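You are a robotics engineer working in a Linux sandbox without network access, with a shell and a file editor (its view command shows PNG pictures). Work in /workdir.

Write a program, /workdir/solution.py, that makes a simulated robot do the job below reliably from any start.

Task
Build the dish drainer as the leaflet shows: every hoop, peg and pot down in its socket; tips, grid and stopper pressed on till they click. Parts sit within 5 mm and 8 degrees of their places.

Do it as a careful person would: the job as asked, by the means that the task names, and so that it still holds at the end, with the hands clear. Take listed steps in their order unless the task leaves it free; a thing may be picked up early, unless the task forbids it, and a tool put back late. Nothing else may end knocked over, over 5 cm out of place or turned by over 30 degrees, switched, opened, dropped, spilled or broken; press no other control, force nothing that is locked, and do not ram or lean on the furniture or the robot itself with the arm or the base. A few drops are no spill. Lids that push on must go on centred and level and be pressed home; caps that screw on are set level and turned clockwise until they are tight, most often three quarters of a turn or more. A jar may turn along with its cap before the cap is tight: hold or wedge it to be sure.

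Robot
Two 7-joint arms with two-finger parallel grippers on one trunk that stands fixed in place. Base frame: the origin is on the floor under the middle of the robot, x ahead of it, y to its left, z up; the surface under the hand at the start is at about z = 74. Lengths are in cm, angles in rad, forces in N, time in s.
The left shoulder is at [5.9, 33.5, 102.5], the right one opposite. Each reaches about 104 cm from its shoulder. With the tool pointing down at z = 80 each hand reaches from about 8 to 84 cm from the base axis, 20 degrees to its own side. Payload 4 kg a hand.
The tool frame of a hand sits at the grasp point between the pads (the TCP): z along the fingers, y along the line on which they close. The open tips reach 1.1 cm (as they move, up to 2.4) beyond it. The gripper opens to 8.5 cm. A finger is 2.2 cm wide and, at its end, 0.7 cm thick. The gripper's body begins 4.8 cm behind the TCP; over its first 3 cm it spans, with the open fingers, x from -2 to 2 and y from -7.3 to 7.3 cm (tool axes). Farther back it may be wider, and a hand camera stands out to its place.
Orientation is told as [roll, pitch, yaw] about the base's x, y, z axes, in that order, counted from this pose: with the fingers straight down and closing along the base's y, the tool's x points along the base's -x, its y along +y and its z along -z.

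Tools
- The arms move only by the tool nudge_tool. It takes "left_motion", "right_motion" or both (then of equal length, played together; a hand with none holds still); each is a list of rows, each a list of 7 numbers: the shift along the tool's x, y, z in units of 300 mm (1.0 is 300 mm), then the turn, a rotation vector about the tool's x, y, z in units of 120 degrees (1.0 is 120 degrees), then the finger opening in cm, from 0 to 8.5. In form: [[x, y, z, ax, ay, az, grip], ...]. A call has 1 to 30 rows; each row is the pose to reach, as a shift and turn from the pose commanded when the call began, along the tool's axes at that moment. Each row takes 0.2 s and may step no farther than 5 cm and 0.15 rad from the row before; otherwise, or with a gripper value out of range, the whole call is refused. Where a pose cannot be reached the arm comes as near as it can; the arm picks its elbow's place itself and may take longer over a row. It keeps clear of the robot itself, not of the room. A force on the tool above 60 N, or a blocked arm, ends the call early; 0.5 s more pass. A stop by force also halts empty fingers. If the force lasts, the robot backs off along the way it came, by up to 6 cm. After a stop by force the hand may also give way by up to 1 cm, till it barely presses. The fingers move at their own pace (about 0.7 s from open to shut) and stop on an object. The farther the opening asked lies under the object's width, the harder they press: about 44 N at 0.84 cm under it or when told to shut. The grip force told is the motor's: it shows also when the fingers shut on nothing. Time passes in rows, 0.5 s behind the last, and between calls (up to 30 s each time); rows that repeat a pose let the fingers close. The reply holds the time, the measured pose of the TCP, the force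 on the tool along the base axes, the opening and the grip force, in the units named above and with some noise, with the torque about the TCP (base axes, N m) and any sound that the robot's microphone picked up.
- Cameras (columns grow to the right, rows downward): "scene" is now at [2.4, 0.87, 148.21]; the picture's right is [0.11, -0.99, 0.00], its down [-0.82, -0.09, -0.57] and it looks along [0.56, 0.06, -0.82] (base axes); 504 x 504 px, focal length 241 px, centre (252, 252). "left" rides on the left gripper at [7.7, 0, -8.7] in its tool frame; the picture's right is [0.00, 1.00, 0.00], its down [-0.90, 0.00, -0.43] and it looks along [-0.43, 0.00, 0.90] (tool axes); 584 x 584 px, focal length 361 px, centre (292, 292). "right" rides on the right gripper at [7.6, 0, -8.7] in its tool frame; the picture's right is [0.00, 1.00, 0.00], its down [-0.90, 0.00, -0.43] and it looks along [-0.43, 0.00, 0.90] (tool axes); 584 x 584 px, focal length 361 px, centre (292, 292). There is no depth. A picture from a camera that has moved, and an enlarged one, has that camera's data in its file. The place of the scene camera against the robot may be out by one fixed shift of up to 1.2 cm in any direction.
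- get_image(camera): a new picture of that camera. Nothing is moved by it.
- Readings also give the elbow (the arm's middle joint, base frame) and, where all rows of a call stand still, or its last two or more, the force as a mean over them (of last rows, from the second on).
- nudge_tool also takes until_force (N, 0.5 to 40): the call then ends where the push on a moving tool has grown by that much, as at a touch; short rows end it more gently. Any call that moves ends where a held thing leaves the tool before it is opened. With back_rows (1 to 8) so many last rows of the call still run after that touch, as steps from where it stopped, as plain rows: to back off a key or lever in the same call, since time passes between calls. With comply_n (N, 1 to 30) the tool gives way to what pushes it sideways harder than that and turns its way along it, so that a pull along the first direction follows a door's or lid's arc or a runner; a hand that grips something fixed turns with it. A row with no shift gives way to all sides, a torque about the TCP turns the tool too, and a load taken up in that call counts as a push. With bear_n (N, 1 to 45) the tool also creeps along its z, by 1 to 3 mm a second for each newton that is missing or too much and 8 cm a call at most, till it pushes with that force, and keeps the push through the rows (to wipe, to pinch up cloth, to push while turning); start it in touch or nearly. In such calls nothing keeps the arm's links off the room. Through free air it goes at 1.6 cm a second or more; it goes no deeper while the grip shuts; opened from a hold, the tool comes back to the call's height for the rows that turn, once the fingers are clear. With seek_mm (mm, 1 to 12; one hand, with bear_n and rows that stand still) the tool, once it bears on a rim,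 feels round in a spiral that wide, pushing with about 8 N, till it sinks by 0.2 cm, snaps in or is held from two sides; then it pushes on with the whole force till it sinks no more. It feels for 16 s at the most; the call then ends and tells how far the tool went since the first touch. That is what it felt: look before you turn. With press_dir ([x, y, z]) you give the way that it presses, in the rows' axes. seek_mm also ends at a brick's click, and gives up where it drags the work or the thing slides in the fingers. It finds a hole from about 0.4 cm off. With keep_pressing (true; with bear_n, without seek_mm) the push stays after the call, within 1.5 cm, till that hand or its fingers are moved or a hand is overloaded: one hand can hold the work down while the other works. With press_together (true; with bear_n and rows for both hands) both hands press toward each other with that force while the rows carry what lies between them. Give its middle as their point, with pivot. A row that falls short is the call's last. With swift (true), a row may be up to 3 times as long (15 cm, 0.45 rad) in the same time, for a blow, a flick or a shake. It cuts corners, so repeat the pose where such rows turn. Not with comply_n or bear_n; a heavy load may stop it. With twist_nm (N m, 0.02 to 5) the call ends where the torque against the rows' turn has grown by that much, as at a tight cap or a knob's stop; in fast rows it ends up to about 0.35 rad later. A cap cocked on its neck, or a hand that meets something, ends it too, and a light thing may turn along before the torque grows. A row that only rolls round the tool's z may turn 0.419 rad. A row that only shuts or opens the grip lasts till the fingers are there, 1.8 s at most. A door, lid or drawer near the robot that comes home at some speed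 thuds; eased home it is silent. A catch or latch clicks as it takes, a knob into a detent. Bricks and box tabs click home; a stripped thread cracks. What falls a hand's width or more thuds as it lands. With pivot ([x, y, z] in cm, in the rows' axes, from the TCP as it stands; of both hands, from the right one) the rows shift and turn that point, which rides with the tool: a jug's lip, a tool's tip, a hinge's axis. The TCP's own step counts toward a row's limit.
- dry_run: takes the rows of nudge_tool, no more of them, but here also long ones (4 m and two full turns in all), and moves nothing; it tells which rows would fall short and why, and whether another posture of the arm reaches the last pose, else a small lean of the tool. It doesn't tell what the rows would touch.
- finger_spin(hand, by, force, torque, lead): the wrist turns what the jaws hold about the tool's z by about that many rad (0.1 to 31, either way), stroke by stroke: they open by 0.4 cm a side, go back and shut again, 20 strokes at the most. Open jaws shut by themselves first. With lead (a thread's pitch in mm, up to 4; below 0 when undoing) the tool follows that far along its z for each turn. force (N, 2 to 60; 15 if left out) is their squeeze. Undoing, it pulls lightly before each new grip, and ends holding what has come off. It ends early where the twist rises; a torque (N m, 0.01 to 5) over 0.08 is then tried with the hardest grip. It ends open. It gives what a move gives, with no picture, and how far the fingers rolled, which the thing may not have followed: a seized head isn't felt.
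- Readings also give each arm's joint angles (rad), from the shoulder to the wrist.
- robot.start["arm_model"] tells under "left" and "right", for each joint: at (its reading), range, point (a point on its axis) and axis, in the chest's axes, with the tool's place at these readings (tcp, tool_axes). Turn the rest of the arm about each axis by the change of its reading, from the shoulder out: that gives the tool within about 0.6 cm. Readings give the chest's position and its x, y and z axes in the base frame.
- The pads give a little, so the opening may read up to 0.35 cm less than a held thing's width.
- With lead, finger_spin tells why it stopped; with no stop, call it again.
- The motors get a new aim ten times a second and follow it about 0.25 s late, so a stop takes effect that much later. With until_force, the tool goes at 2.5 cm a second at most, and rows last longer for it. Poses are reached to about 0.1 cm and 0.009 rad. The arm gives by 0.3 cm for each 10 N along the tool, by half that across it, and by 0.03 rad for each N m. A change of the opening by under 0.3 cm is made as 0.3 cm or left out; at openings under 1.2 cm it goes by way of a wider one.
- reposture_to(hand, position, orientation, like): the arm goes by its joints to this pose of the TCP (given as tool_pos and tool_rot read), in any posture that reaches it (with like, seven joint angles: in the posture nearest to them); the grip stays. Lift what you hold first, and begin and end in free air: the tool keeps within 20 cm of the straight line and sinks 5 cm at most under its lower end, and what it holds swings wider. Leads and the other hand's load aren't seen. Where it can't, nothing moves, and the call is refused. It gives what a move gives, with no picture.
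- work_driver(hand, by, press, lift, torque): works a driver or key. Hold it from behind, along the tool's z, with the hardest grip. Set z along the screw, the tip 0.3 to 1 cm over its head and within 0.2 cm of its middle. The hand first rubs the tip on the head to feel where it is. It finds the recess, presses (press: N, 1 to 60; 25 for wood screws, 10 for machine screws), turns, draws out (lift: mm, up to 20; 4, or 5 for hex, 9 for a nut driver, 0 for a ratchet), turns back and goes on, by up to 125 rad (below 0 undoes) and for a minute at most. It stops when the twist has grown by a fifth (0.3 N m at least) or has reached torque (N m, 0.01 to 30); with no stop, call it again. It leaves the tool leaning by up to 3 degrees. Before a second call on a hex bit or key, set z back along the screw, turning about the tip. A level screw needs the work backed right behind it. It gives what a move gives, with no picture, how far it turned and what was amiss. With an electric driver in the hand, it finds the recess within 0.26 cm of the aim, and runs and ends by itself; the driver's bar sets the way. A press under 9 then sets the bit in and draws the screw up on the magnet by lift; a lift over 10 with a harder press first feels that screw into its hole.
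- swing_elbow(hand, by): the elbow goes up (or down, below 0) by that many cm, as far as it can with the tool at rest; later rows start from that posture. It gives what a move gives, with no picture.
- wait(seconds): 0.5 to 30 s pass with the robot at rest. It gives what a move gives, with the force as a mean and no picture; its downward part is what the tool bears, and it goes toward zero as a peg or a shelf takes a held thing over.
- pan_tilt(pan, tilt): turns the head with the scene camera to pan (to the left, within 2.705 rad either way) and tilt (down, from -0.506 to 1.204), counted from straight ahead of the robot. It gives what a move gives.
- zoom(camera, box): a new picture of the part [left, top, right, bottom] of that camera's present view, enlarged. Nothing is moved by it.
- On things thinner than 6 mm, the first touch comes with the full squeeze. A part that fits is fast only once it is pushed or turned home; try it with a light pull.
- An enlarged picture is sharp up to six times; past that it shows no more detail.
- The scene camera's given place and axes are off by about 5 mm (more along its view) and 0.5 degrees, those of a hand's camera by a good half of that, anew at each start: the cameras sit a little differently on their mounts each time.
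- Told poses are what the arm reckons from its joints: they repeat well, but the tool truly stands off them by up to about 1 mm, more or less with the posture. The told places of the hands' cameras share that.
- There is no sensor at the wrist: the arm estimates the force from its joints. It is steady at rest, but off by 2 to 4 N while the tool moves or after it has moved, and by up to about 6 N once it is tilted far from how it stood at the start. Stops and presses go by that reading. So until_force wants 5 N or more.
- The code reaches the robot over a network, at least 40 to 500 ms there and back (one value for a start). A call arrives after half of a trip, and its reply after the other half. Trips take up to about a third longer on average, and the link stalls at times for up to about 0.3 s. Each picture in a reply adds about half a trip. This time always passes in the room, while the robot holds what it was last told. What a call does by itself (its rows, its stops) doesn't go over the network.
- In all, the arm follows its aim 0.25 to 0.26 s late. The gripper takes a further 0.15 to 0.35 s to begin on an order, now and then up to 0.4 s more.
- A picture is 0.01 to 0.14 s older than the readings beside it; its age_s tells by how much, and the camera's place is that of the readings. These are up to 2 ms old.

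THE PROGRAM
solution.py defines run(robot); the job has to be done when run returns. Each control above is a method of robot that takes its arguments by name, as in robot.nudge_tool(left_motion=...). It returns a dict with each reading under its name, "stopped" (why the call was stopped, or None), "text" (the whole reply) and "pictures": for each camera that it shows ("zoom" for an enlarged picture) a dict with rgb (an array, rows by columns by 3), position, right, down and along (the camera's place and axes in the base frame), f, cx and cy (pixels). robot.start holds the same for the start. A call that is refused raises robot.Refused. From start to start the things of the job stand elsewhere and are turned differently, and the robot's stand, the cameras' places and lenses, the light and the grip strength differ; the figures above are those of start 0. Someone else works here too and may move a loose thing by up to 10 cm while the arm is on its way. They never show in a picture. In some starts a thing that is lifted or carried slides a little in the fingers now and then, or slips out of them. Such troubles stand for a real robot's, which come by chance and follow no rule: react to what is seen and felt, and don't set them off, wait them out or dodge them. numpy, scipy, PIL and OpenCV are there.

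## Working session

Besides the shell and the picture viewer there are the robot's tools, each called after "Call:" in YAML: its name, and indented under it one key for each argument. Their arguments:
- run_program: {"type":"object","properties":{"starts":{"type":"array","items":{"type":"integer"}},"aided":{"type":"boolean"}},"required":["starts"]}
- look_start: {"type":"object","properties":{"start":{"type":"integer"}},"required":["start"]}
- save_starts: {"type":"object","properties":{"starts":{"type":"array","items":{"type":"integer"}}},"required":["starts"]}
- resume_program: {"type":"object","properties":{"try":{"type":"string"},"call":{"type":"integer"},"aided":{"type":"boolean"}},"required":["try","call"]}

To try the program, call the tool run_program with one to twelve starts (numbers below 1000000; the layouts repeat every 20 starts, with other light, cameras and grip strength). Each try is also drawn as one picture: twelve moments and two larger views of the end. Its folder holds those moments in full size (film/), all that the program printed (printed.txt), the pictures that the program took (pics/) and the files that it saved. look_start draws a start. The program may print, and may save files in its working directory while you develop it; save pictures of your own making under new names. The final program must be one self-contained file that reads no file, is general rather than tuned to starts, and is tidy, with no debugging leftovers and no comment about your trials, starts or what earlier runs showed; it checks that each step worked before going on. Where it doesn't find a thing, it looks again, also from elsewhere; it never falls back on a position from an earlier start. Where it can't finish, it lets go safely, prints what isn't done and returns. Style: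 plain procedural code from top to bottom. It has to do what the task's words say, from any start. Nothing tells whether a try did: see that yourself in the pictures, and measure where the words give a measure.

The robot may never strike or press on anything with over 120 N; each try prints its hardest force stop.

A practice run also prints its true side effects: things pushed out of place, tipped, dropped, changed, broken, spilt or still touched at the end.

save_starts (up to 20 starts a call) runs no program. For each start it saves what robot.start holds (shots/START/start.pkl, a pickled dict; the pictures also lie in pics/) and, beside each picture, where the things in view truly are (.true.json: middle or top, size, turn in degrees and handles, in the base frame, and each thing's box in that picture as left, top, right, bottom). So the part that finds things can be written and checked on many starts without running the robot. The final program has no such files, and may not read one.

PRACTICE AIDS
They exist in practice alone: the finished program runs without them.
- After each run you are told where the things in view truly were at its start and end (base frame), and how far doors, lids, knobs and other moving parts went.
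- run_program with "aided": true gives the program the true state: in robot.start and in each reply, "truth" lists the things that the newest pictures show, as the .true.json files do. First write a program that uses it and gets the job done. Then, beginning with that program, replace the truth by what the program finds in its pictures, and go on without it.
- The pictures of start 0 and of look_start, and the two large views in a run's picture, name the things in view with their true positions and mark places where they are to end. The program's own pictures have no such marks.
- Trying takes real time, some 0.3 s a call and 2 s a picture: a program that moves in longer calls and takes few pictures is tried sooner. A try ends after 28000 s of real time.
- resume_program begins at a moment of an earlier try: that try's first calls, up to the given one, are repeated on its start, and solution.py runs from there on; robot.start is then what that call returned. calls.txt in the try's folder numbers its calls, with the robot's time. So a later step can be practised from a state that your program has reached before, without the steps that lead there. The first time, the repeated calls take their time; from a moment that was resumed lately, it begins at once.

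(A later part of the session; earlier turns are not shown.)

```bash
cd /workdir; cat src/head.py src/motion.py; cat src/debug.py
```

```text
"""Builds the dish drainer in the order of its leaflet. Lengths are in cm, angles in rad, forces in N."""

import contextlib
import functools
import itertools
import re

import cv2
import numpy as np
from scipy.ndimage import maximum_filter1d
from scipy.optimize import least_squares
from scipy.spatial.transform import Rotation

WORLD = {}
SIDE = {"left": 1, "right": -1}
TABLE = 74.0
FINGERS_DOWN = np.diag([-1.0, 1.0, -1.0])
CUBE = np.array(list(itertools.product((-1.0, 1.0), repeat=3)))
UP = np.array([0.0, 0.0, 1.0])
SHOULDER = {hand: np.array([6.0, 33.5 * side, 102.5]) for hand, side in SIDE.items()}
UPPER_ARM, FOREARM, WRIST = 42.1, 31.4, 31.0
ELBOW_UP_POSTURE = [-0.5, 0.25, 0.35, 1.6, -0.1, 1.3, 0.55]

# The base, with x towards its pot rings. A socket is (middle of its top, inner and outer radius of its top).
BASE_HALF = np.array([16.5, 12.0])
BASE_FLOOR = 0.7
SOCKETS = {("hoop", k, side): (np.array([-13.8 + 3.5 * k, 4.0 + 4.5 * side, 2.6]), 0.66, 0.87)
           for k in range(6) for side in (-1, 1)}
SOCKETS.update({("peg", k): (np.array([-12.5 + 7.5 * k, -7.8, 2.6]), 0.79, 1.015) for k in range(3)})
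SOCKETS[("drain",)] = (np.array([11.7, -8.5, 1.63]), 1.02, 1.35)
SOCKETS[("ring", 0)] = (np.array([11.7, 6.8, 2.37]), 2.88, 3.14)
SOCKETS[("ring", 1)] = (np.array([11.7, -1.2, 2.37]), 2.88, 3.14)

# The boards that hold the hoops and the pegs, with x away from the robot. A holder is (x, y, radius).
BOARD_HALF = np.array([16.0, 12.0])
BOARD_TOP = 0.8
HOOP_HOLDERS = [(x, y, 0.75) for x in (-12, -3, 3, 12) for y in (-7.5, 0, 7.5)]
PEG_HOLDERS = [(x, 0, 0.85) for x in (-11.5, -5.33, 0.85)]
LEAFLET_LEAN = np.eye(4)
LEAFLET_LEAN[:3, :3] = Rotation.from_rotvec([0, 0.52, 0]).as_matrix()

# Each kind of part: how many there are, its colour, and the tilts in degrees at which it can lie at rest.
COUNTS = {"stopper": 1, "tall hoop": 3, "low hoop": 3, "peg": 3, "tip": 3, "cutlery pot": 1, "grid": 1, "brush pot": 1}
COLOUR = {"stopper": "black", "tall hoop": "white", "low hoop": "teal", "peg": "white", "tip": "orange",
          "cutlery pot": "white", "grid": "teal", "brush pot": "teal"}
RESTS = {"stopper": (0, 53, 113, 180), "tall hoop": (0, 90), "low hoop": (0, 90), "peg": (0, 90),
         "tip": (0, 90, 135, 180), "cutlery pot": (0, 90, 180), "grid": (0,), "brush pot": (0, 90, 180)}
SEARCH_ORDER = [("low hoop", "standing"), ("tall hoop", "standing"), ("cutlery pot", "resting"), ("peg", "standing")]
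SEARCH_ORDER += [(kind, "resting") for kind in ("brush pot", "grid", "tip", "stopper", "low hoop", "tall hoop", "peg")]
# A match above this leaves no doubt about a part of the colour.
SURE = {"white": 0.68, "black": 0.75, "teal": 0.75, "orange": 0.8}
# The opening of a hollow part: (its height, the way it faces along the axis, inner and outer radius of its rim).
MOUTH = {"tip": (0.0, -1, 0.55, 1.05), "cutlery pot": (9.8, 1, 2.35, 2.65), "brush pot": (6.6, 1, 2.35, 2.65)}

# The leaflet's steps, in order: where each part's foot ends on the base, and how deep each kind goes in.
SEATS = {("stopper", 0): (11.7, -8.5, 0.78)}
SEATS.update({("tall hoop", k): (-13.8 + 3.5 * k, 4.0, 0.7) for k in range(3)})
SEATS.update({("low hoop", k): (-3.3 + 3.5 * k, 4.0, 0.7) for k in range(3)})
SEATS.update({("peg", k): (-12.5 + 7.5 * k, -7.8, 0.7) for k in range(3)})
SEATS.update({("tip", k): (-12.5 + 7.5 * k, -7.8, 10.7) for k in range(3)})
SEATS.update({("cutlery pot", 0): (11.7, 6.8, 0.7), ("grid", 0): (11.7, 6.8, 9.65), ("brush pot", 0): (11.7, -1.2, 0.7)})
DEPTH = {"stopper": 0.85, "tall hoop": 1.9, "low hoop": 1.9, "peg": 1.9, "tip": 0.8,
         "cutlery pot": 1.67, "grid": 0.85, "brush pot": 1.67}
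CARRIER = {"tip": "peg", "grid": "cutlery pot"}
CLICKS = ("stopper", "tip", "grid")
# Where the pads take a part: (its width, the stretch of its height that has this width, the heights to aim at).
GRIPS = {"stopper": (1.56, (1.6, 2.55), (2.0, 2.35)), "tall hoop": (1.2, (2.0, 9.0), (7.0,)),
         "low hoop": (1.2, (2.0, 5.7), (4.4,)), "peg": (1.44, (2.0, 10.0), (8.8, 7.3)),
         "tip": (2.1, (0.0, 1.35), (0.7,)), "cutlery pot": (5.3, (0.2, 9.8), (8.6, 7.2)),
         "grid": (6.0, (0.0, 1.25), (0.65,)), "brush pot": (5.3, (0.2, 6.6), (5.4, 4.2))}
# The most that a part may lean when it is let go and still fall upright.
RIGHTS_ITSELF = {"stopper": 10, "tip": 30, "cutlery pot": 0, "grid": 55, "brush pot": 0}


# ---------------------------------------------------------------- geometry

def unit(v):
    v = np.asarray(v, float)
    return v / (np.linalg.norm(v, axis=-1, keepdims=True) + 1e-12)


def turn(vector):
    """Rotation matrix of a rotation vector."""
    return cv2.Rodrigues(np.asarray(vector, float).reshape(3, 1))[0]


def turn_vector(matrix):
    return Rotation.from_matrix(matrix).as_rotvec()


def pose(position=(0, 0, 0), rotation=None):
    result = np.eye(4)
    result[:3, 3] = position
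    if rotation is not None:
        result[:3, :3] = rotation
    return result


def inverse(frame):
    return pose(-frame[:3, :3].T @ frame[:3, 3], frame[:3, :3].T)


def apply(frame, points):
    return np.asarray(points, float) @ frame[:3, :3].T + frame[:3, 3]


def shifted(frame, shift):
    return pose(frame[:3, 3] + shift, frame[:3, :3])


def yawed(angle):
    return turn([0, 0, angle])


def pointing_down(yaw, pitch=0.0, roll=0.0):
    return Rotation.from_euler("xyz", [roll, pitch, yaw]).as_matrix() @ FINGERS_DOWN


def gap_between(a, b):
    """Distance and angle between two poses."""
    cosine = (np.trace(a[:3, :3].T @ b[:3, :3]) - 1) / 2
    return np.linalg.norm(a[:3, 3] - b[:3, 3]), np.arccos(np.clip(cosine, -1, 1))


def blend(a, b, share):
    spin = turn_vector(a[:3, :3].T @ b[:3, :3])
    return pose(a[:3, 3] + share * (b[:3, 3] - a[:3, 3]), a[:3, :3] @ turn(share * spin))


def subdivide(start, waypoints, step, angle):
    poses = []
    for goal in waypoints:
        distance, swing = gap_between(start, goal)
        count = int(np.ceil(max(distance / step, swing / angle) - 0.001))
        poses += [blend(start, goal, k / count) for k in range(1, count + 1)]
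        start = goal
    return poses


# ---------------------------------------------------------------- arms

def order(control, **arguments):
    """Calls a control of the robot, keeps its readings and counts the clicks that it heard."""
    reply = getattr(WORLD["robot"], control)(**arguments)
    if "left_tool_pos" in reply:
        WORLD["reading"] = reply
    WORLD["clicks"] += sum(line.startswith("heard") and ("snap" in line or "click" in line)
                           for line in reply["text"].splitlines())
    return reply


def reading(hand, name):
    return np.array(WORLD["reading"][hand + "_" + name], float)[()]


def tool_pose(hand):
    roll, pitch, yaw = reading(hand, "tool_rot")
    return pose(reading(hand, "tool_pos") + WORLD["offset"][hand], pointing_down(yaw, pitch, roll))


def rows_to(hand, poses):
    origin = inverse(WORLD["aim"][hand])
    return [[*map(float, local[:3, 3] / 30), *map(float, turn_vector(local[:3, :3]) / np.radians(120)),
             WORLD["opening"][hand]] for local in (origin @ goal for goal in poses)]


def move(hand, waypoints, opening=None, step=4.0, rest=0, pressing=False, **options):
    """Takes the tool through the waypoints. Returns why it stopped early, if it did."""
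    if opening is not None:
        WORLD["opening"][hand] = float(np.clip(opening, 0, 8.5))
    poses = subdivide(WORLD["aim"][hand], waypoints, step, 0.14) or waypoints[-1:]
    poses += poses[-1:] * rest
    while poses:
        count = next((n for n, goal in enumerate(poses[:30]) if gap_between(WORLD["aim"][hand], goal)[1] > 2.9), 30)
        batch, poses = poses[:count], poses[count:]
        reply = order("nudge_tool", **{hand + "_motion": rows_to(hand, batch)}, **options)
        distance, swing = gap_between(batch[-1], tool_pose(hand))
        trace(hand, batch[-1], reply, options)
        if reply["stopped"] or not pressing and (distance > 0.6 or swing > 0.04):
            WORLD["aim"][hand] = tool_pose(hand)
            return reply["stopped"] or "fell short"
        WORLD["aim"][hand] = blend(batch[-1], tool_pose(hand), 0.0 if pressing else 0.25)
    return None


def set_fingers(hand, opening):
    move(hand, [WORLD["aim"][hand]], opening, rest=1)
    return float(reading(hand, "opening"))


def take_over(robot):
    WORLD.clear()
    WORLD.update(robot=robot, reading=robot.start, base=None, parts=[], boards={}, leaflet=None, grey={}, clicks=0,
                 held=None, busy=None, shunned=[], ghosts=[], unexplored=True, ends=(-80.0, 80.0))
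    WORLD["given up"] = set()
    WORLD["offset"] = {camera: np.zeros(3) for camera in ("scene", *SIDE)}
    WORLD["aim"] = {hand: tool_pose(hand) for hand in SIDE}
    WORLD["opening"] = {hand: 8.5 for hand in SIDE}


import pickle, os, sys
np.set_printoptions(suppress=True, linewidth=200, precision=2)
LOG = sys.stdout if os.environ.get('OFFLINE') else open('log.txt', 'w')
COUNT = [0]
CAP = 1700
def note(*a):
    print(*a, file=LOG); LOG.flush()
def trace(hand, goal, r, options):
    if WORLD['held']: TOUCHED.add(WORLD['held']['part']['kind'])
    t = tool_pose(hand)
    extra = [l[:60] for l in r['text'].split('\n') if not l.startswith(('left_', 'right_', 'chest', 'head', 'time', 'left joints', 'right joints', 'stop'))]
    note(' .', r['time_s'], hand[0], t[:3, 3], 'e', t[:3, 3] - goal[:3, 3], (turn_vector(t[:3, :3] @ goal[:3, :3].T) * 1000).round(), 'F', r[hand + '_ft_force'], 'op', r[hand + '_opening'], 'q', reading(hand, 'joint angles'), options or '', (r['stopped'] or '')[11:75], extra or '')
def keep(picture, reply):
    COUNT[0] += 1
    picture['n'] = COUNT[0]
    picture['truth'] = reply.get('truth')
    pickle.dump({k: v for k, v in picture.items() if k not in ('light', 'likeness', 'colour')}, open('p%03d.pkl' % COUNT[0], 'wb'))
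    return picture
DEBUG = bool(os.environ.get('DEBUG'))

NAMES={'drain stopper':'stopper','glass peg':'peg','peg tip':'tip','cutlery grid':'grid'}
TRUTH=[]
def truth_gap(kind, frame):
    m = middle_of(kind, frame)
    ts = [t for t in TRUTH if NAMES.get(t['name'], t['name']) == kind]
    if not ts: return ''
    t = min(ts, key=lambda t: np.linalg.norm(t['centre'] - m))
    return 'T %s tilt %.0f/%s' % (m - t['centre'], np.degrees(tilt_of(frame)), t['tilt'])
_keep = keep
def keep(picture, reply):
    if reply.get('truth'):
        new = reply['truth']
        if WORLD['held']: TOUCHED.add(WORLD['held']['part']['kind'])
        watch(new)
        if WORLD.get('truth_time', -9) > WORLD['reading']['time_s'] - 1.5:
            new = new + [o for o in TRUTH if not any(o['name'] == t['name'] and np.allclose(o['centre'], t['centre'], atol=0.4) for t in new)]
        TRUTH[:] = new
        WORLD['truth_time'] = WORLD['reading']['time_s']
    note('PIC', COUNT[0] + 1, picture['camera'])
    picture['tools'] = {hand: tool_pose(hand) for hand in SIDE}
    if WORLD['reading']['time_s'] > CAP and not WORLD.get('capped'):
        WORLD['capped'] = True; note('CAPPED'); summary(); raise SystemExit
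    picture['world'] = {k: WORLD.get(k) for k in ('base', 'mount', 'grey', 'boards', 'leaflet', 'offset', 'ends')}
    picture['world']['parts'] = [{k: v for k, v in p.items() if k != 'pictures'} for p in WORLD['parts']]
    picture['world']['held'] = WORLD['held'] and (WORLD['held']['hand'], WORLD['held']['part']['kind'], WORLD['held']['in_hand'])
    return _keep(picture, reply)
def summary():
    robot = WORLD['robot']; T = []
    if WORLD['base'] is not None and 'truth' in robot.start:
        for pts in ([[-17, -13, 0], [17, 13, 12]], [[9, -11, 0], [14, -6, 3]]):
            snapshot('scene', apply(WORLD['base'], box_round(np.mean(pts, 0), np.ptp(pts, axis=0) / 2)))
        base = next((t for t in TRUTH if t['name'] == 'drainer base'), None)
        bad = []
        if base:
            B = pose([*base['centre'][:2], 74], yawed(np.radians(base['yaw'])))
            B = min([B, B @ pose(rotation=yawed(np.pi))], key=lambda f: gap_between(f, WORLD['base'])[1])
            for step, xyz in SEATS.items():
                c = middle_of(step[0], B @ pose(xyz)); ts = [t for t in TRUTH if NAMES.get(t['name'], t['name']) == step[0]]
                if not ts:
                    if step[0] != 'stopper': bad.append((step, 'unseen'))
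                    continue
                t = min(ts, key=lambda t: np.linalg.norm(t['centre'] - c)); d = t['centre'] - c
                if np.hypot(*d[:2]) > 0.4 or abs(d[2]) > 0.2 or t['tilt'] > 4: bad.append((step, d.round(1).tolist(), t['tilt']))
        note('RESULT', 'OK' if base and not bad else 'BAD', bad, 'unclicked', [p['place'] for p in WORLD['parts'] if p['place'] and p['kind'] in CLICKS and not p['clicked']])
    note('END', WORLD['reading']['time_s'], COUNT[0], 'pictures')


SEEN = []
def watch(new):
    """logs loose things that jump while no hand was near them"""
    for t in new:
        c = np.array(t['centre']); old = [o for o in SEEN if o['name'] == t['name']]
        if any(np.linalg.norm(o['centre'] - c) < 1.5 for o in old): continue
        full = len(old) >= COUNTS.get(NAMES.get(t['name'], t['name']), 1)
        if full and not any(kind == NAMES.get(t['name'], t['name']) for kind in TOUCHED): note('MOVED', t['name'], c, [o['centre'] for o in old][:3])
        SEEN.append(dict(name=t['name'], centre=c))
TOUCHED = set()
def relative_truth(part, carrier, estimate):
    near = lambda name, p: min([t for t in TRUTH if t['name'] == name] or [dict(centre=[0, 0, 0], tilt=-1)], key=lambda t: np.linalg.norm(t['centre'] - middle_of(p['kind'], p['pose'])))
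    a, b = near('peg tip', part), near('glass peg', carrier)
    return estimate - (np.array(a['centre']) - b['centre'] - [0, 0, 5.54]), a['tilt'], b['tilt']
```

```bash
cd /workdir; cat src/plan.py
```

```text
# ---------------------------------------------------------------- reach and room

def high_elbow(hand, wrist):
    """Where the elbow is when it stands highest."""
    span = np.clip(np.linalg.norm(wrist - SHOULDER[hand], axis=-1, keepdims=True), 12, UPPER_ARM + FOREARM - 0.01)
    way = unit(wrist - SHOULDER[hand])
    along = (UPPER_ARM ** 2 - FOREARM ** 2 + span ** 2) / (2 * span)
    return SHOULDER[hand] + along * way + np.sqrt(UPPER_ARM ** 2 - along ** 2) * unit(UP - way * way[..., 2:])


def wrapped(angle):
    return (angle + np.pi) % (2 * np.pi) - np.pi


def swing_and_twist(hand, tools):
    """The tool's lean as a rotation vector, the wrist's bearing from the shoulder, and the twist counted from it."""
    axis = tools[..., :3, 2]
    out = tools[..., :3, 3] - WRIST * axis - SHOULDER[hand]
    bearing = np.arctan2(out[..., 1], out[..., 0])
    swing = unit(np.cross(axis, UP)) * np.arccos(np.clip(-axis[..., 2:], -1, 1))
    across = tools[..., :3, 0] + (axis - UP) * tools[..., 2:3, 0] / (1.001 - axis[..., 2:])
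    return swing, bearing, wrapped(np.arctan2(across[..., 1], across[..., 0]) - bearing + 0.3 * SIDE[hand])


def side_room(points):
    """How far the points are from the table's ends, beyond which there may be a wall."""
    return np.minimum(points[..., 1] - WORLD["ends"][0], WORLD["ends"][1] - points[..., 1])


def strain(hand, tools, lift=3.0):
    """How awkward each tool pose is for the arm, also when raised by the lift; infinite if it is out of reach."""
    axis = tools[..., :3, 2]
    wrist = tools[..., :3, 3] - WRIST * axis
    out = wrist - SHOULDER[hand]
    span = np.linalg.norm(out, axis=-1)
    stretch, longest = (np.maximum(span, np.linalg.norm(out + rise * UP, axis=-1)) for rise in (3, lift))
    overhead = np.linalg.norm(out + (lift - UPPER_ARM) * UP, axis=-1)
    forearm = unit(wrist - high_elbow(hand, wrist))
    bend = np.arccos(np.clip((forearm * axis).sum(-1), -1, 1))
    roll = np.arccos(np.clip((unit(np.cross(forearm, axis)) * unit(np.cross(UP, out))).sum(-1), -1, 1))
    _, bearing, twist = swing_and_twist(hand, tools)
    ramps = [(longest, 66, 71.5), (span, 37, 29), (bend, 1.7, 2.0), (bend, 0.45, 0.0), (roll, 1.5, 2.8),
             (np.abs(twist), 1.7, 2.6), (overhead, 38, 28), (-SIDE[hand] * bearing, 0.6, 1.2), (out[..., 0], 22, 12),
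             (out[..., 0], 12, 8), (side_room(wrist), 26, 15)]
    beyond = ((stretch > 71.5) | (span < 29) | (bend > 2.0) | (np.abs(twist) > 2.6) | (out[..., 0] < 4)
              | (side_room(wrist) < 15))
    return np.where(beyond, np.inf, 2 * sum(ramp(*limits) ** 2 for limits in ramps))


@functools.lru_cache(None)
def hand_points(opening, coarse=False):
    """Points on the gripper, and the room that each of them needs."""
    clouds = []
    for frame, half, radius in gripper_solids(opening):
        spacing = max(radius, 0.5) * 0.7 if coarse and radius else 30 if coarse else 0.6 - 0.08 * min(frame[2, 3], 0)
        clouds.append(apply(frame, surface_points(half, radius, spacing)))
    points = np.concatenate(clouds)
    return points, np.interp(-points[:, 2], [2, 8, 25], [0.1, 0.5, 1.2])


def obstacles(hand, leave_out=None):
    """All that the hand has to keep off."""
    other = next(name for name in SIDE if name != hand)
    idle = parking(other)
    solids = scene_solids(leave_out) + robot_solids(other, idle, 8.5, high_elbow(other, apply(idle, [0, 0, -WRIST])))
    solids += [block([-10, 24 * side, TABLE], [14, 42 * side, 110]) for side in SIDE.values()]
    solids.append(block([-10, -24, TABLE], [4, 24, 160]))
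    solids += [block([-50, end - 4 * np.sign(end), TABLE], [200, 2 * end, 200]) for end in WORLD["ends"]]
    if WORLD["unexplored"]:
        solids.append(block([-50, -150, TABLE], [200, 150, TABLE + 15]))
    return packed(solids)


def room(pack, tool, points, needs):
    """The least room to spare between points that ride with the tool and the obstacles."""
    near = distances(pack, apply(tool, [[0, 0, z] for z in (8, 0, -8, -16, -24, -32)])).min(1) < 15
    if not near.any():
        return 3.0
    return (distances([column[near] for column in pack], apply(tool, points)) - needs).min()


def moving_points(hand, opening):
    """The gripper's points together with those of what it holds."""
    points, needs = hand_points(round(opening, 1))
    if WORLD["held"] is None or WORLD["held"]["hand"] != hand:
        return points, needs
    load = apply(WORLD["held"]["in_hand"], SURFACE[WORLD["held"]["part"]["kind"]])
    return np.r_[points, load], np.r_[needs, np.full(len(load), 0.3)]


# ---------------------------------------------------------------- travelling

def parking(hand):
    y = np.clip(63 * SIDE[hand], WORLD["ends"][0] + 19, WORLD["ends"][1] - 19)
    return pose([35, y, 103], pointing_down(np.pi + 0.3 * SIDE[hand]))


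def within_reach(hand, tool):
    """The pose, moved level as far as the arm needs to reach it and to stay off the walls."""
    out = apply(tool, [0, 0, -WRIST]) - SHOULDER[hand]
    radius = np.hypot(out[0], out[1])
    least = np.sqrt(max(29 ** 2 - out[2] ** 2, 30 ** 2 - (out[2] - UPPER_ARM) ** 2, 1))
    most = np.sqrt(max(71.5 ** 2 - out[2] ** 2, 1))
    shift = out[:2] * (np.clip(radius, least, most) / radius - 1)
    y = SHOULDER[hand][1] + out[1]
    shift[1] = np.clip(y + shift[1], WORLD["ends"][0] + 14, WORLD["ends"][1] - 14) - y
    return shifted(tool, [*shift, 0])


def raised(hand, tool, rise):
    return within_reach(hand, shifted(tool, rise * UP)) if rise > 0 else tool


def crossing(hand, start, goal):
    """Poses from start to goal that twist the wrist the way round that its joint allows."""
    ends = []
    for tool in (start, goal):
        swing, bearing, twist = swing_and_twist(hand, tool)
        ends.append(np.r_[tool[:3, 3], swing, bearing + twist - 0.3 * SIDE[hand] + np.pi])
    change = ends[1] - ends[0]
    count = int(max(np.linalg.norm(change[:3]) / 4.6, (np.linalg.norm(change[3:6]) + abs(change[6])) / 0.135)) + 1
    between = [pose(v[:3], turn(v[3:6]) @ pointing_down(v[6])) for v in np.linspace(*ends, count + 1)[1:-1]]
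    return [within_reach(hand, tool) for tool in between] + [goal]


def route(hand, start, goal, opening):
    """Waypoints to the goal: straight if there is room, or else over the top at the lowest level that has room."""
    held = WORLD["held"]
    pack = obstacles(hand, held and held["part"])
    body = moving_points(hand, opening)
    wanted = min(1.5, room(pack, start, *body) - 0.1, room(pack, goal, *body) - 0.1)
    best = (-np.inf, None)
    for level in [0, *np.arange(min(start[2, 3], goal[2, 3]) + 2.5, 116, 2.5)]:
        first, last = (raised(hand, tool, level - tool[2, 3]) for tool in (start, goal))
        middle = [first] + crossing(hand, first, last)
        spare = min(room(pack, tool, *body) for tool in [first] + subdivide(first, middle, 2.4, 0.14))
        if spare > best[0] + 0.1:
            best = (spare, middle + [goal])
        if spare > (1.5 if level else max(wanted, 0.0)):
            return middle + [goal]
    return best[1]


def map_pixels(points):
    return 2 * (np.asarray(points)[..., 1::-1] + [110, 0])


def skyline(leave_out):
    """A map of the height of all that stands on the table, two pixels to the centimetre."""
    points = np.concatenate([apply(frame, surface_points(half, radius, 0.45))
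                             for frame, half, radius in scene_solids(leave_out) if half[0] < 100])
    heights = np.full((220, 440), TABLE, np.float32)
    columns, rows = np.clip(map_pixels(points), 0, [439, 219]).astype(int).T
    np.maximum.at(heights, (rows, columns), points[:, 2])
    return heights


def low_route(hand, start, goal, opening):
    """Waypoints that carry the held part low, round tall things and away from the table's edge. Or None."""
    part, body = WORLD["held"]["part"], moving_points(hand, opening)
    ceiling = cv2.dilate(skyline(part), cv2.getStructuringElement(cv2.MORPH_ELLIPSE, (9, 9)))
    ceiling = np.maximum(ceiling + 2.0, TABLE + 3.0)
    straight = np.array([start] + subdivide(start, crossing(hand, start, goal), 2.0, 0.14))
    points = body[0] @ straight[:, :3, :3].transpose(0, 2, 1) + straight[:, None, :3, 3]
    load = points[:, -len(SURFACE[part["kind"]]):]
    across, share = unit(np.cross(UP, (goal - start)[:3, 3])), np.linspace(0, 1, len(straight))
    widest = max(abs(start[1, 3]), abs(goal[1, 3]), 45) + 3
    options = []
    for bow, peak in itertools.product(np.linspace(-0.4, 0.4, 7) * gap_between(start, goal)[0], (0.35, 0.5, 0.65)):
        shifts = np.outer(bow * np.sin(np.interp(share, [0, peak, 1], [0, np.pi / 2, np.pi])), across)
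        levels = straight[:, 2, 3] + (sample(ceiling, map_pixels(points + shifts[:, None])) - points[..., 2]).max(1)
        levels = np.maximum(levels, start[2, 3] - 3 * share * len(share))
        levels = np.maximum(levels, goal[2, 3] - 3 * share[::-1] * len(share))
        shifts[:, 2] = maximum_filter1d(levels, 3) - straight[:, 2, 3]
        tools = straight.copy()
        tools[:, :3, 3] += shifts
        steps = np.linalg.norm(np.gradient(tools[:, :3, 3], axis=0), axis=1)
        costs = load[..., 2].min(1) + shifts[:, 2] - TABLE + np.minimum(strain(hand, tools, 0), 30)
        costs += 20 * ramp(table_margin(load.mean(1) + shifts), 16, 3) ** 2
        if np.abs(tools[:, 1, 3]).max() < widest:
            options.append((steps @ costs, [within_reach(hand, tool) for tool in tools]))
    pack = obstacles(hand, part)
    for _, tools in sorted(options, key=lambda option: option[0])[:3]:
        if min(room(pack, tool, *body) for tool in tools) > 1.0:
            return tools + [goal]
    return None


def engage(hand):
    """Makes this the working hand; only one is over the table at a time."""
    if WORLD["busy"] not in (None, hand):
        park(WORLD["busy"])
    WORLD["busy"] = hand


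def reachable(hand, way):
    """Asks the arm whether it can go from where it is to the grasp and on to where the part is let go."""
    engage(hand)
    here, grasp, end = WORLD["aim"][hand], way["grasp"], way["end"]
    stops = [here, lookout(hand, grasp), grasp, raised(hand, grasp, 10), raised(hand, end, 10), end]
    keys = [key for a, b in zip(stops, stops[1:]) for key in crossing(hand, a, b)[::-6][::-1]]
    try:
        text = order("dry_run", **{hand + "_motion": rows_to(hand, keys[:30])})["text"]
    except WORLD["robot"].Refused:
        return True
    short = re.search(r"fall short: rows? (\d+)", text)
    if short:
        note("  dry run:", text[:170], len(keys))
        early = int(short.group(1)) <= next(n for n, key in enumerate(keys) if key is stops[3]) + 1
        WORLD["shunned"].append((hand, grasp if early else end))
    return not short


def raise_elbow(hand):
    """Swings the elbow back up if it has sagged to one side."""
    gap = high_elbow(hand, apply(tool_pose(hand), [0, 0, -WRIST])) - reading(hand, "elbow")
    if np.linalg.norm(gap) > 10 and gap[2] > 0.5:
        with contextlib.suppress(WORLD["robot"].Refused):
            t = WORLD["reading"]["time_s"]; r = order("swing_elbow", hand=hand, by=float(gap[2] + 1))
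            note("  elbow", hand, gap, high_elbow(hand, apply(tool_pose(hand), [0, 0, -WRIST])) - reading(hand, "elbow"), round(r["time_s"] - t, 1), (tool_pose(hand) - WORLD["aim"][hand])[:3, 3], r["stopped"] or "")


def travel(hand, goal, opening=None):
    """Takes the hand to the goal, round all that is known. Returns whether it got there."""
    engage(hand)
    opening = WORLD["opening"][hand] if opening is None else opening
    trip = (hand, WORLD["aim"][hand], goal, max(opening, reading(hand, "opening")))
    carrying = WORLD["held"] is not None and np.linalg.norm((goal - WORLD["aim"][hand])[:2, 3]) > 8
    waypoints = carrying and low_route(*trip) or route(*trip)
    if opening > WORLD["opening"][hand] + 0.3 and gap_between(WORLD["aim"][hand], waypoints[0])[0] > 1:
        move(hand, waypoints[:1], step=4.8)
    poses = subdivide(WORLD["aim"][hand], waypoints, 4.8 if WORLD["held"] is None else 3.5, 0.14) + [goal]
    legs = np.array_split(poses, len(poses) // 14 + 1)
    for leg in legs:
        if len(poses) > 5:
            raise_elbow(hand)
        if move(hand, list(leg), opening, step=4.8, rest=leg is legs[-1]):
            break
    distance, swing = gap_between(goal, tool_pose(hand))
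    return distance < 0.5 and swing < 0.04


def park(hand):
    """Takes the hand out of the way, and puts its arm back into its usual posture if it has lost that."""
    if gap_between(tool_pose(hand), parking(hand))[0] > 1:
        if not travel(hand, parking(hand)) or np.abs(reading(hand, "joint angles") - ELBOW_UP_POSTURE).max() > 1.5:
            straighten(hand)
    if WORLD["busy"] == hand:
        WORLD["busy"] = None


def straighten(hand):
    here = WORLD["aim"][hand]
    move(hand, [raised(hand, here, 108 - here[2, 3])])
    goal = parking(hand)
    note("  straighten", hand, reading(hand, "joint angles"))
    with contextlib.suppress(WORLD["robot"].Refused):
        order("reposture_to", hand=hand, position=goal[:3, 3].tolist(), like=ELBOW_UP_POSTURE,
              orientation=Rotation.from_matrix(goal[:3, :3] @ FINGERS_DOWN).as_euler("xyz").tolist())
    WORLD["aim"][hand] = tool_pose(hand)


def shunned(hand, tools):
    """An extra cost for poses like those that did not work before."""
    cost = np.zeros(tools.shape[:-2])
    for failed_hand, failed in WORLD["shunned"]:
        alike = (tools[..., :3, :3] * failed[:3, :3]).sum((-1, -2)) > 1 + 2 * np.cos(0.4)
        cost += 3.0 * (failed_hand == hand) * alike * (np.linalg.norm(tools[..., :3, 3] - failed[:3, 3], axis=-1) < 4)
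    return cost


def effort(hand, tools):
    """A small cost for going to each pose from where the arm is."""
    twists = [swing_and_twist(hand, frames)[2] for frames in (tools, WORLD["aim"][hand])]
    across = ramp(-SIDE[hand] * tools[..., 1, 3], 0, 25)
    return 0.12 * np.abs(twists[0] - twists[1]) + 0.4 * (WORLD["busy"] not in (None, hand)) + across


# ---------------------------------------------------------------- looking

def look_at(point, half, distance, earlier=(), hands=tuple(SIDE), slant=0.55, twist=None):
    """Takes a hand camera to where it sees the point anew, and returns its picture of the box round it."""
    leans = [np.zeros(3)] + [yawed(k * np.pi / 4) @ [lean, 0, 0] for k in range(8) for lean in (0.3, 0.6)]
    rotations = [turn(lean) @ pointing_down(k * np.pi / 8) for lean in leans for k in range(16)]
    choices = []
    for hand in hands:
        tools = np.array([viewing_pose(hand, point, distance, rotation, -0.12) for rotation in rotations])
        rays = unit((tools @ WORLD["camera_place"][hand])[:, :3, 3] - point)
        costs = strain(hand, tools) + effort(hand, tools) + shunned(hand, tools) + 0.8 * (1 + tools[:, 2, 2])
        costs += 6 * (np.arccos(rays[:, 2]) - slant) ** 2
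        if twist is not None:
            costs += 4 * (swing_and_twist(hand, tools)[2] - twist) ** 2
        for picture in earlier:
< truncated lines 296-314 >
...-------------------------------------- choosing grasps

def pinches(kind, bar, stretch, heights, angles, sideways, depths):
    """Yields tool poses that pinch a stretch of the bar's z axis, with their angle to it and a cost for a poor bite."""
    width, length = GRIPS[kind][0], stretch[1] - stretch[0]
    reach, gripper = finger_length(width), packed(gripper_solids(width + 0.3))
    axis = np.linspace([0, 0, stretch[0]], [0, 0, stretch[1]], 80)
    for height, angle, across, depth in itertools.product(heights, np.radians(angles), sideways, depths):
        rotation = pointing_down(0, angle)
        tool = pose([0, 0, height] - rotation @ [across, 0, reach - depth], rotation)
        x, _, z = apply(inverse(tool), axis).T
        bite = length * np.mean((np.abs(x) < 1.0) * (z > reach - 3.6) * ramp(reach - z, 0.1, 0.5))
        if bite > 0.3 and distances(gripper, apply(inverse(bar @ tool), SURFACE[kind])).min() > 0.1:
            cost = 2.5 * ramp(bite, min(0.65 * length, 2.0), 0.3) + 0.6 * abs(across) + 0.2 * (height != heights[0])
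            yield bar @ tool, angle, cost


@functools.lru_cache(None)
def holds(kind):
    """The ways to hold a part: the tool's pose in the part's frame, its angle to the part's axis, and a cost.

    Holds that only serve to move the part to a better place are given the angle pi."""
    width, stretch, heights = GRIPS[kind]
    stems = [pose([0, y, 0]) for y in ((-4.5, 4.5) if "hoop" in kind else (0,))]
    found = [(tool, angle, cost + 3 * ("hoop" in kind)) for stem in stems for tool, angle, cost in pinches(
        kind, stem, stretch, heights, range(-170, 181, 10), (0, -0.35, 0.35, -0.7, 0.7), (0.3, 0.45, 0.6, 1.0))]
    endways = pose([0, 0, HEIGHT[kind] / 2], turn([np.pi / 2, 0, 0]))
    spare = {"stopper": [(pose(), (0, 0.85), (0.3,))], "peg": [(pose(), stretch, (2.8, 4.5, 6))],
             "tip": [(endways, (-0.5, 0.5), (0,))]}.get(kind, [])
    if "hoop" in kind:
        for angle, depth in itertools.product(np.radians(range(-40, 41, 10)), (0.3, 0.6, 0.9, 1.6)):
            rotation = yawed(np.pi / 2) @ pointing_down(0, angle)
            tool = pose([0, 0, HEIGHT[kind] - 0.6] - rotation[:, 2] * (finger_length(width) - depth), rotation)
            found.append((tool, angle, 1.5 * ramp(depth, 1.6, 0.0) ** 2))
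        top = frame_along([0, 0, HEIGHT[kind] - 0.6], [0, 1, 0])
        for roll in [pose(rotation=yawed(k * np.pi / 6)) for k in range(12)]:
            spare += [(stems[0] @ roll, stretch, np.linspace(2.4, stretch[1] - 0.3, 4)), (top @ roll, (-2.6, 2.6), (0, 2))]
    for bar, stretch, heights in spare:
        found += [(tool, np.pi, cost + 3 + 3 * abs(bar[0, 0] * bar[0, 1])) for tool, _, cost in pinches(
            kind, bar, stretch, heights, range(-180, 180, 15), (0,), (0.15, 0.4, 0.9))]
    return [np.array(column) for column in zip(*found)]


def spins(kind, frame):
    """The frames that describe the same placing of the part."""
    if "hoop" in kind:
        return np.array([frame, frame @ pose(rotation=yawed(np.pi))])
    level = frame_along(frame[:3, 3], frame[:3, 2])
    return np.array([level @ pose(rotation=yawed(k * np.pi / 12)) for k in range(24)])


def floor_room(tools, opening):
    """The room between the floor and the gripper, once its fingers have closed a little from this opening."""
    points, needs = hand_points(round(max(opening - 1, 0), 1), True)
    slopes = np.array_split(tools[..., 2, :3].reshape(-1, 3), tools.size // 20000 + 1)
    reach = np.concatenate([(batch @ points.T - needs).min(-1) for batch in slopes]).reshape(tools.shape[:-2])
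    return tools[..., 2, 3] + reach - floor_height(tools[..., :3, 3] + 1.5 * tools[..., :3, 2])


def crowding(spare):
    return np.where(spare < 0, np.inf, 2 * ramp(spare, 0.45, 0) ** 2)


def way_out(kind, tools, hold):
    """Which way the open fingers leave a part: straight up, or backwards if one of them is under a hoop's top."""
    caught = ("hoop" in kind and abs(hold[0, 1]) < 0.9) * (np.abs(tools[..., 2:3, :3] @ hold[0, :3]) < 0.9)
    return np.where(caught, -tools[..., :3, 2], UP)


def roomiest(pack, tools, ways_out, costs, opening, limit, care=1.0):
    """The cheapest of these poses, counting how tight it is to get in to each. Returns (cost, index)."""
    points, needs = hand_points(round(opening, 1))
    floor = crowding(floor_room(tools, opening))
    best = (limit, None)
    for n in np.argsort(costs + floor):
        if costs[n] + floor[n] >= best[0] - 0.05 or WORLD["patience"] <= 0:
            break
        tight = floor[n]
        for rise in (0, 1.5, 3.5, 6, 9):
            WORLD["patience"] -= 1
            tool = shifted(tools[n], min(rise, 6) * ways_out[n] + max(rise - 6, 0) * UP)
            tight = max(tight, crowding(room(pack, tool, points, care * (needs + 0.03 * rise))))
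            if costs[n] + tight >= best[0]:
                break
        best = min(best, (costs[n] + tight, n), key=lambda choice: choice[0])
    return best


def lookout(hand, grasp):
    """Where the hand waits before a grasp, with the part in its camera's view."""
    return raised(hand, shifted(grasp, -8 * grasp[:3, 2]), 2)


def open_for(kind, play=1.0):
    """The opening at which the fingers pass by the part with this much play."""
    return play + (2.8 if kind == "stopper" else GRIPS[kind][0])


def plan_transfer(part, goals, goal_costs, angle_costs, limit, play=1.0):
    """The easiest way to take the part and bring it to one of the goals, or None if none costs less than the limit."""
    kind = part["kind"]
    grips, _, hold_costs = holds(kind)
    opening, release = open_for(kind, play), GRIPS[kind][0] + 0.6
    grasps = spins(kind, part["pose"])[None] @ grips[:, None]
    floor = crowding(floor_room(grasps, opening))
    options, best = [], None
    for hand in SIDE:
        costs = strain(hand, grasps, 11) + effort(hand, grasps) + shunned(hand, grasps) + 6 * grasps[..., 2, 1] ** 2
        costs += (hold_costs + angle_costs)[:, None]
        pack = obstacles(hand, part)
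        options += [(bound, hand, n, costs[n], pack) for n, bound in enumerate((costs + floor).min(1)) if bound < limit]
    WORLD["patience"] = 6000
    for bound, hand, n, costs, pack in sorted(options, key=lambda option: option[0]):
        if bound + goal_costs.min() >= limit - 0.05:
            break
        ends = goals @ grips[n]
        end_costs = strain(hand, ends, 11) + shunned(hand, ends) + goal_costs
        least = (end_costs + crowding(floor_room(ends, release))).min()
        if bound + least >= limit:
            continue
        taking, i = roomiest(pack, grasps[n], way_out(kind, grasps[n], grips[n]), costs, opening, limit - least, play)
        if i is not None:
            end_costs += 0.1 * np.abs(swing_and_twist(hand, ends)[2] - swing_and_twist(hand, grasps[n, i])[2])
            giving, j = roomiest(pack, ends, way_out(kind, ends, grips[n]), end_costs, release, limit - taking)
            if j is not None:
                limit = taking + giving
                best = dict(hand=hand, hold=grips[n], grasp=grasps[n, i], goal=goals[j], end=ends[j], cost=limit,
                            opening=open_for(kind, max(play, 0.45)))
    return best


def plan_release(goals, goal_costs):
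    """The best of the goals for the part as it now sits in the hand, or None."""
    hand, part, in_hand = (WORLD["held"][key] for key in ("hand", "part", "in_hand"))
    ends = goals @ inverse(in_hand)
    WORLD["patience"] = 2000
    costs = strain(hand, ends, 6) + effort(hand, ends) + shunned(hand, ends) + goal_costs
    ways_out = way_out(part["kind"], ends, inverse(in_hand))
    n = roomiest(obstacles(hand, part), ends, ways_out, costs, GRIPS[part["kind"]][0] + 0.6, 30)[1]
    return None if n is None else goals[n]


def part_at(step):
    return next((part for part in WORLD["parts"] if part["place"] == step), None)


def seat_pose(step):
    """Where the part of this step has to end: on the base, or on the part that carries it."""
    kind, k = step
    carrier = part_at((CARRIER.get(kind), k))
    if carrier is None:
        return WORLD["base"] @ pose(SEATS[step])
    return carrier["pose"] @ pose([0, 0, SEATS[step][2] - BASE_FLOOR])


def seat_goals(step):
    """The poses at which a part may be let go in its seat, and their costs. Some drop the last bit by themselves."""
    seats = spins(step[0], seat_pose(step))
    early = (0.0,) if step[0] in CLICKS else (0.0, 0.4, 0.8, 1.2)
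    return np.array([shifted(seat, rise * UP) for rise in early for seat in seats]), 1.0 * np.repeat(early, len(seats))


def free_spots(part):
    """A few clear places on the table that are easy to reach: near the part, and near each shoulder."""
    grid = level_grid(np.arange(24.0, 75, 2), np.arange(-70.0, 70, 2), TABLE).reshape(-1, 3)
    solids = [solid for solid in scene_solids(part) if solid[1][0] < 100]
    space = np.minimum.reduce([distances(packed(solids), grid + 0.5 * UP).min(0),
                               table_margin(grid, 1) + 2, table_margin(grid) - 1])
    awkward = [np.abs(np.linalg.norm((grid - shoulder)[:, :2], axis=1) - 48) / 10 for shoulder in SHOULDER.values()]
    costs = 4 * ramp(space, 12, 4) ** 2 + np.linalg.norm(grid - part["pose"][:3, 3], axis=1) / 30
    costs[space < 4] = np.inf
    spots = []
    for extra in (np.min(awkward, 0), 1.5 * awkward[0], 1.5 * awkward[1]):
        if costs.min() < np.inf:
            spots.append(grid[(costs + extra).argmin()])
            costs[np.linalg.norm(grid - spots[-1], axis=1) < 10] = np.inf
    return spots


def plan_seating(part, step, limit):
    """The easiest way to take the part and bring it to its seat, holding it as straight as may be."""
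    angles = np.abs(holds(part["kind"])[1])
    steepest, weight = (0.9, 5.0) if part["kind"] in CLICKS else (1.6, 1.3)
    slants = np.where(angles > steepest, np.inf, 0.4 * (angles > 0) + weight * angles ** 2)
    return plan_transfer(part, *seat_goals(step), slants, limit)


def table_goals(part, step):
    """The poses at which the part may be let go on clear table, the cheaper the easier it is to seat from there."""
    kind, lying, tilt = part["kind"], part["pose"], np.degrees(tilt_of(part["pose"]))
    leans = [(lean, lean / 20) for lean in range(0, RIGHTS_ITSELF.get(kind, -1) + 1, 5 if kind == "grid" else 10)]
    leans += [(rest + off, 3 + rest / 45 + abs(off) / 20 + 3 * (rest > tilt - 20))
              for rest in RESTS[kind] if rest > 0 for off in (0, -15, 15) if rest + off <= 180]
    goals, costs, easiest = [pose()], [np.inf], 15
    for spot, heading in itertools.product(free_spots(part), np.arange(12) * np.pi / 6):
        outwards = unit((spot - SHOULDER["left" if spot[1] > 0 else "right"]) * [1, 1, 0])
        onwards = 2 * abs(yawed(heading)[:, 0] @ outwards)
        if kind not in RIGHTS_ITSELF:
            part["pose"] = resting(kind, yawed(heading) @ turn([0, np.pi / 2, 0]), spot, TABLE)
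            way = plan_seating(part, step, easiest + 1.5)
            onwards = 20 if way is None else way["cost"]
            easiest, part["pose"] = min(easiest, onwards), lying
        for (lean, cost), spin in itertools.product(leans, (0, np.pi)):
            goals.append(resting(kind, yawed(heading) @ turn([0, np.radians(lean), 0]) @ yawed(spin), spot, TABLE + 0.15))
            costs.append(cost + onwards * (lean > RIGHTS_ITSELF.get(kind, -1)))
    return np.array(goals), np.array(costs) - min(costs)


def choose_way(part, step, detours):
    """A way straight to the seat if there is an easy one, or else by way of the table. Returns it, or None."""
    kind, upright = part["kind"], tilt_of(part["pose"]) < 0.75
    settled = stands_in_holder(kind, part["pose"]) or detours > (3 if kind in RIGHTS_ITSELF else 0) or upright and detours
    easy = 20 if settled else 4.5 if kind in RIGHTS_ITSELF else 7 if kind == "peg" else 10.5
    spots = None
    for _ in range(8):
        way = plan_seating(part, step, easy) if upright or kind not in RIGHTS_ITSELF else None
        spots = spots or way is None and table_goals(part, step)
        detour = None if way else plan_transfer(part, *spots, 0.0, 25)
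        way = way or detour or plan_seating(part, step, 20)
        if way is None:
            way = detour = plan_transfer(part, *spots, 0.0, 30, 0.2)
        if way is None or reachable(way["hand"], way):
            return way and dict(way, detour=detour is not None)
    return None


def plan_touch(point, opening, part, onwards, patience):
    """The easiest way to put the fingertips at the point, with room to go on from there. Returns (hand, tool) or None."""
    leans = [np.zeros(3)] + [yawed(k * np.pi / 4) @ [lean, 0, 0] for k in range(8) for lean in (0.2, 0.4, 0.6, 0.85)]
    rotations = [turn(lean) @ pointing_down(k * np.pi / 12) for lean in leans for k in range(24)]
    tools = np.array([pose(point - rotation @ [0, 0, finger_length(opening)], rotation) for rotation in rotations])
    best, limit = None, 20
    for hand in SIDE:
        WORLD["patience"] = patience
        costs = strain(hand, tools, 4) + effort(hand, tools) + shunned(hand, tools)
        costs += 8 * (1 + tools[:, 2, 2]) + 20 * tools[:, 2, 1] ** 2
        limit, n = roomiest(obstacles(hand, part), tools, [onwards] * len(tools), costs, opening, limit)
        best = best if n is None else (hand, tools[n])
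    return best


def plan_shove(part):
    """A stroke of the shut fingertips that pushes the part out into the open. Returns (hand, tool, stroke) or None."""
    points = apply(part["pose"], SURFACE[part["kind"]])
    floor, top = points[:, 2].min(), points[:, 2].max()
    points = points[points[:, 2] > floor + 0.4]
    others, everything = packed(scene_solids(part)), packed(scene_solids())
    clutter = sum(cv2.GaussianBlur(np.sqrt(skyline(part) - TABLE), (0, 0), width) for width in (3, 9))

    def awkwardness(places):
        radius = min(np.linalg.norm((places.mean(0) - shoulder)[:2]) for shoulder in SHOULDER.values())
        return sample(clutter, map_pixels(places)).mean() + ramp(radius, 55, 85) + 3 * ramp(table_margin(places).min(), 8, 2)

    strokes = []
    for way in (yawed(k * np.pi / 8)[:, 0] for k in range(16)):
        free = next((n for n in range(7) if distances(others, points + (n + 1) * way).min() < -0.15), 7)
        starts = points[points[:, 2] < top - 0.3] - 1.6 * way
        starts = starts[distances(everything, starts + 0.95 * UP).min(0) > 0.95]
        if free > 1 and len(starts):
            off_line = np.abs((starts - points.mean(0)) @ np.cross(UP, way))
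            start = starts[(off_line + 2 * starts[:, 2]).argmin()]
            strokes += [(awkwardness(points + length * way) + 0.03 * length, start, (length + 0.8) * way)
                        for length in {min(free, 3), free}]
    for _, start, stroke in sorted(strokes, key=lambda option: option[0])[:12]:
        touch = plan_touch(start, 0.0, part, stroke / 6, 600)
        if touch is not None:
            return *touch, stroke
    return None
```

```bash
cd /workdir; ls runs | tail -12; grep -n "PIC 5[4-9]\|PIC 6[0-3]\|missed\|LOST\|==\|way " runs/020_start61/log.txt | sed -n 1,60p | cut -c1-160 | tail -32
```

```text
019_start7
020_start60
020_start61
020_start62
020_start63
020_start65
020_start66
020_start70
020_start72
020_start73
020_start76
020_start78
298:way ('left', False, 0.2, 'lean', array([0., 0.]), 'to', 0)
302:== ('tall hoop', 1) 1 324.2
316:way ('left', False, 0.3, 'lean', array([6., 0.]), 'to', 0)
347:== ('tall hoop', 1) 2 393.3
361:way ('left', False, 5.7, 'lean', array([28., 40.]), 'to', 0)
369:missed tall hoop 1.568542784108459 2.24
370:== ('tall hoop', 1) 3 422.0
378:way ('left', False, 6.6, 'lean', array([28., 40.]), 'to', 0)
417:== ('tall hoop', 1) 4 489.0
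425:way ('left', False, 8.7, 'lean', array([60., 30.]), 'to', 0)
455:== ('tall hoop', 1) 5 536.1
460:== ('tall hoop', 2) 0 536.1
475:way ('right', False, 8.6, 'lean', array([ 6., 70.]), 'to', 0)
483:missed tall hoop 0.4242106631956233 2.21
484:== ('tall hoop', 2) 1 569.4
496:way ('left', True, 5.1, 'lean', array([19., 21.]), 'to', 75)
509:== ('tall hoop', 2) 2 615.8
525:way ('left', True, 4.1, 'lean', array([55., 25.]), 'to', 105)
532:missed tall hoop 4.249228906079582 2.21
543:== ('tall hoop', 2) 3 658.5
551:way ('left', True, 4.0, 'lean', array([14., 15.]), 'to', 105)
564:== ('tall hoop', 2) 4 696.0
580:way ('left', True, 4.0, 'lean', array([19., 15.]), 'to', 105)
593:== ('tall hoop', 2) 5 745.1
609:way ('left', True, 4.2, 'lean', array([20., 15.]), 'to', 105)
623:== ('tall hoop', 2) 6 797.0
640:way ('left', True, 4.2, 'lean', array([20., 15.]), 'to', 105)
653:== ('tall hoop', 2) 7 847.3
669:way ('left', False, 8.5, 'lean', array([78., 50.]), 'to', 0)
678:missed tall hoop 5.319891168710172 2.21
679:== ('tall hoop', 2) 8 881.7
691:way ('left', False, 11.0, 'lean', array([77., 50.]), 'to', 0)
```

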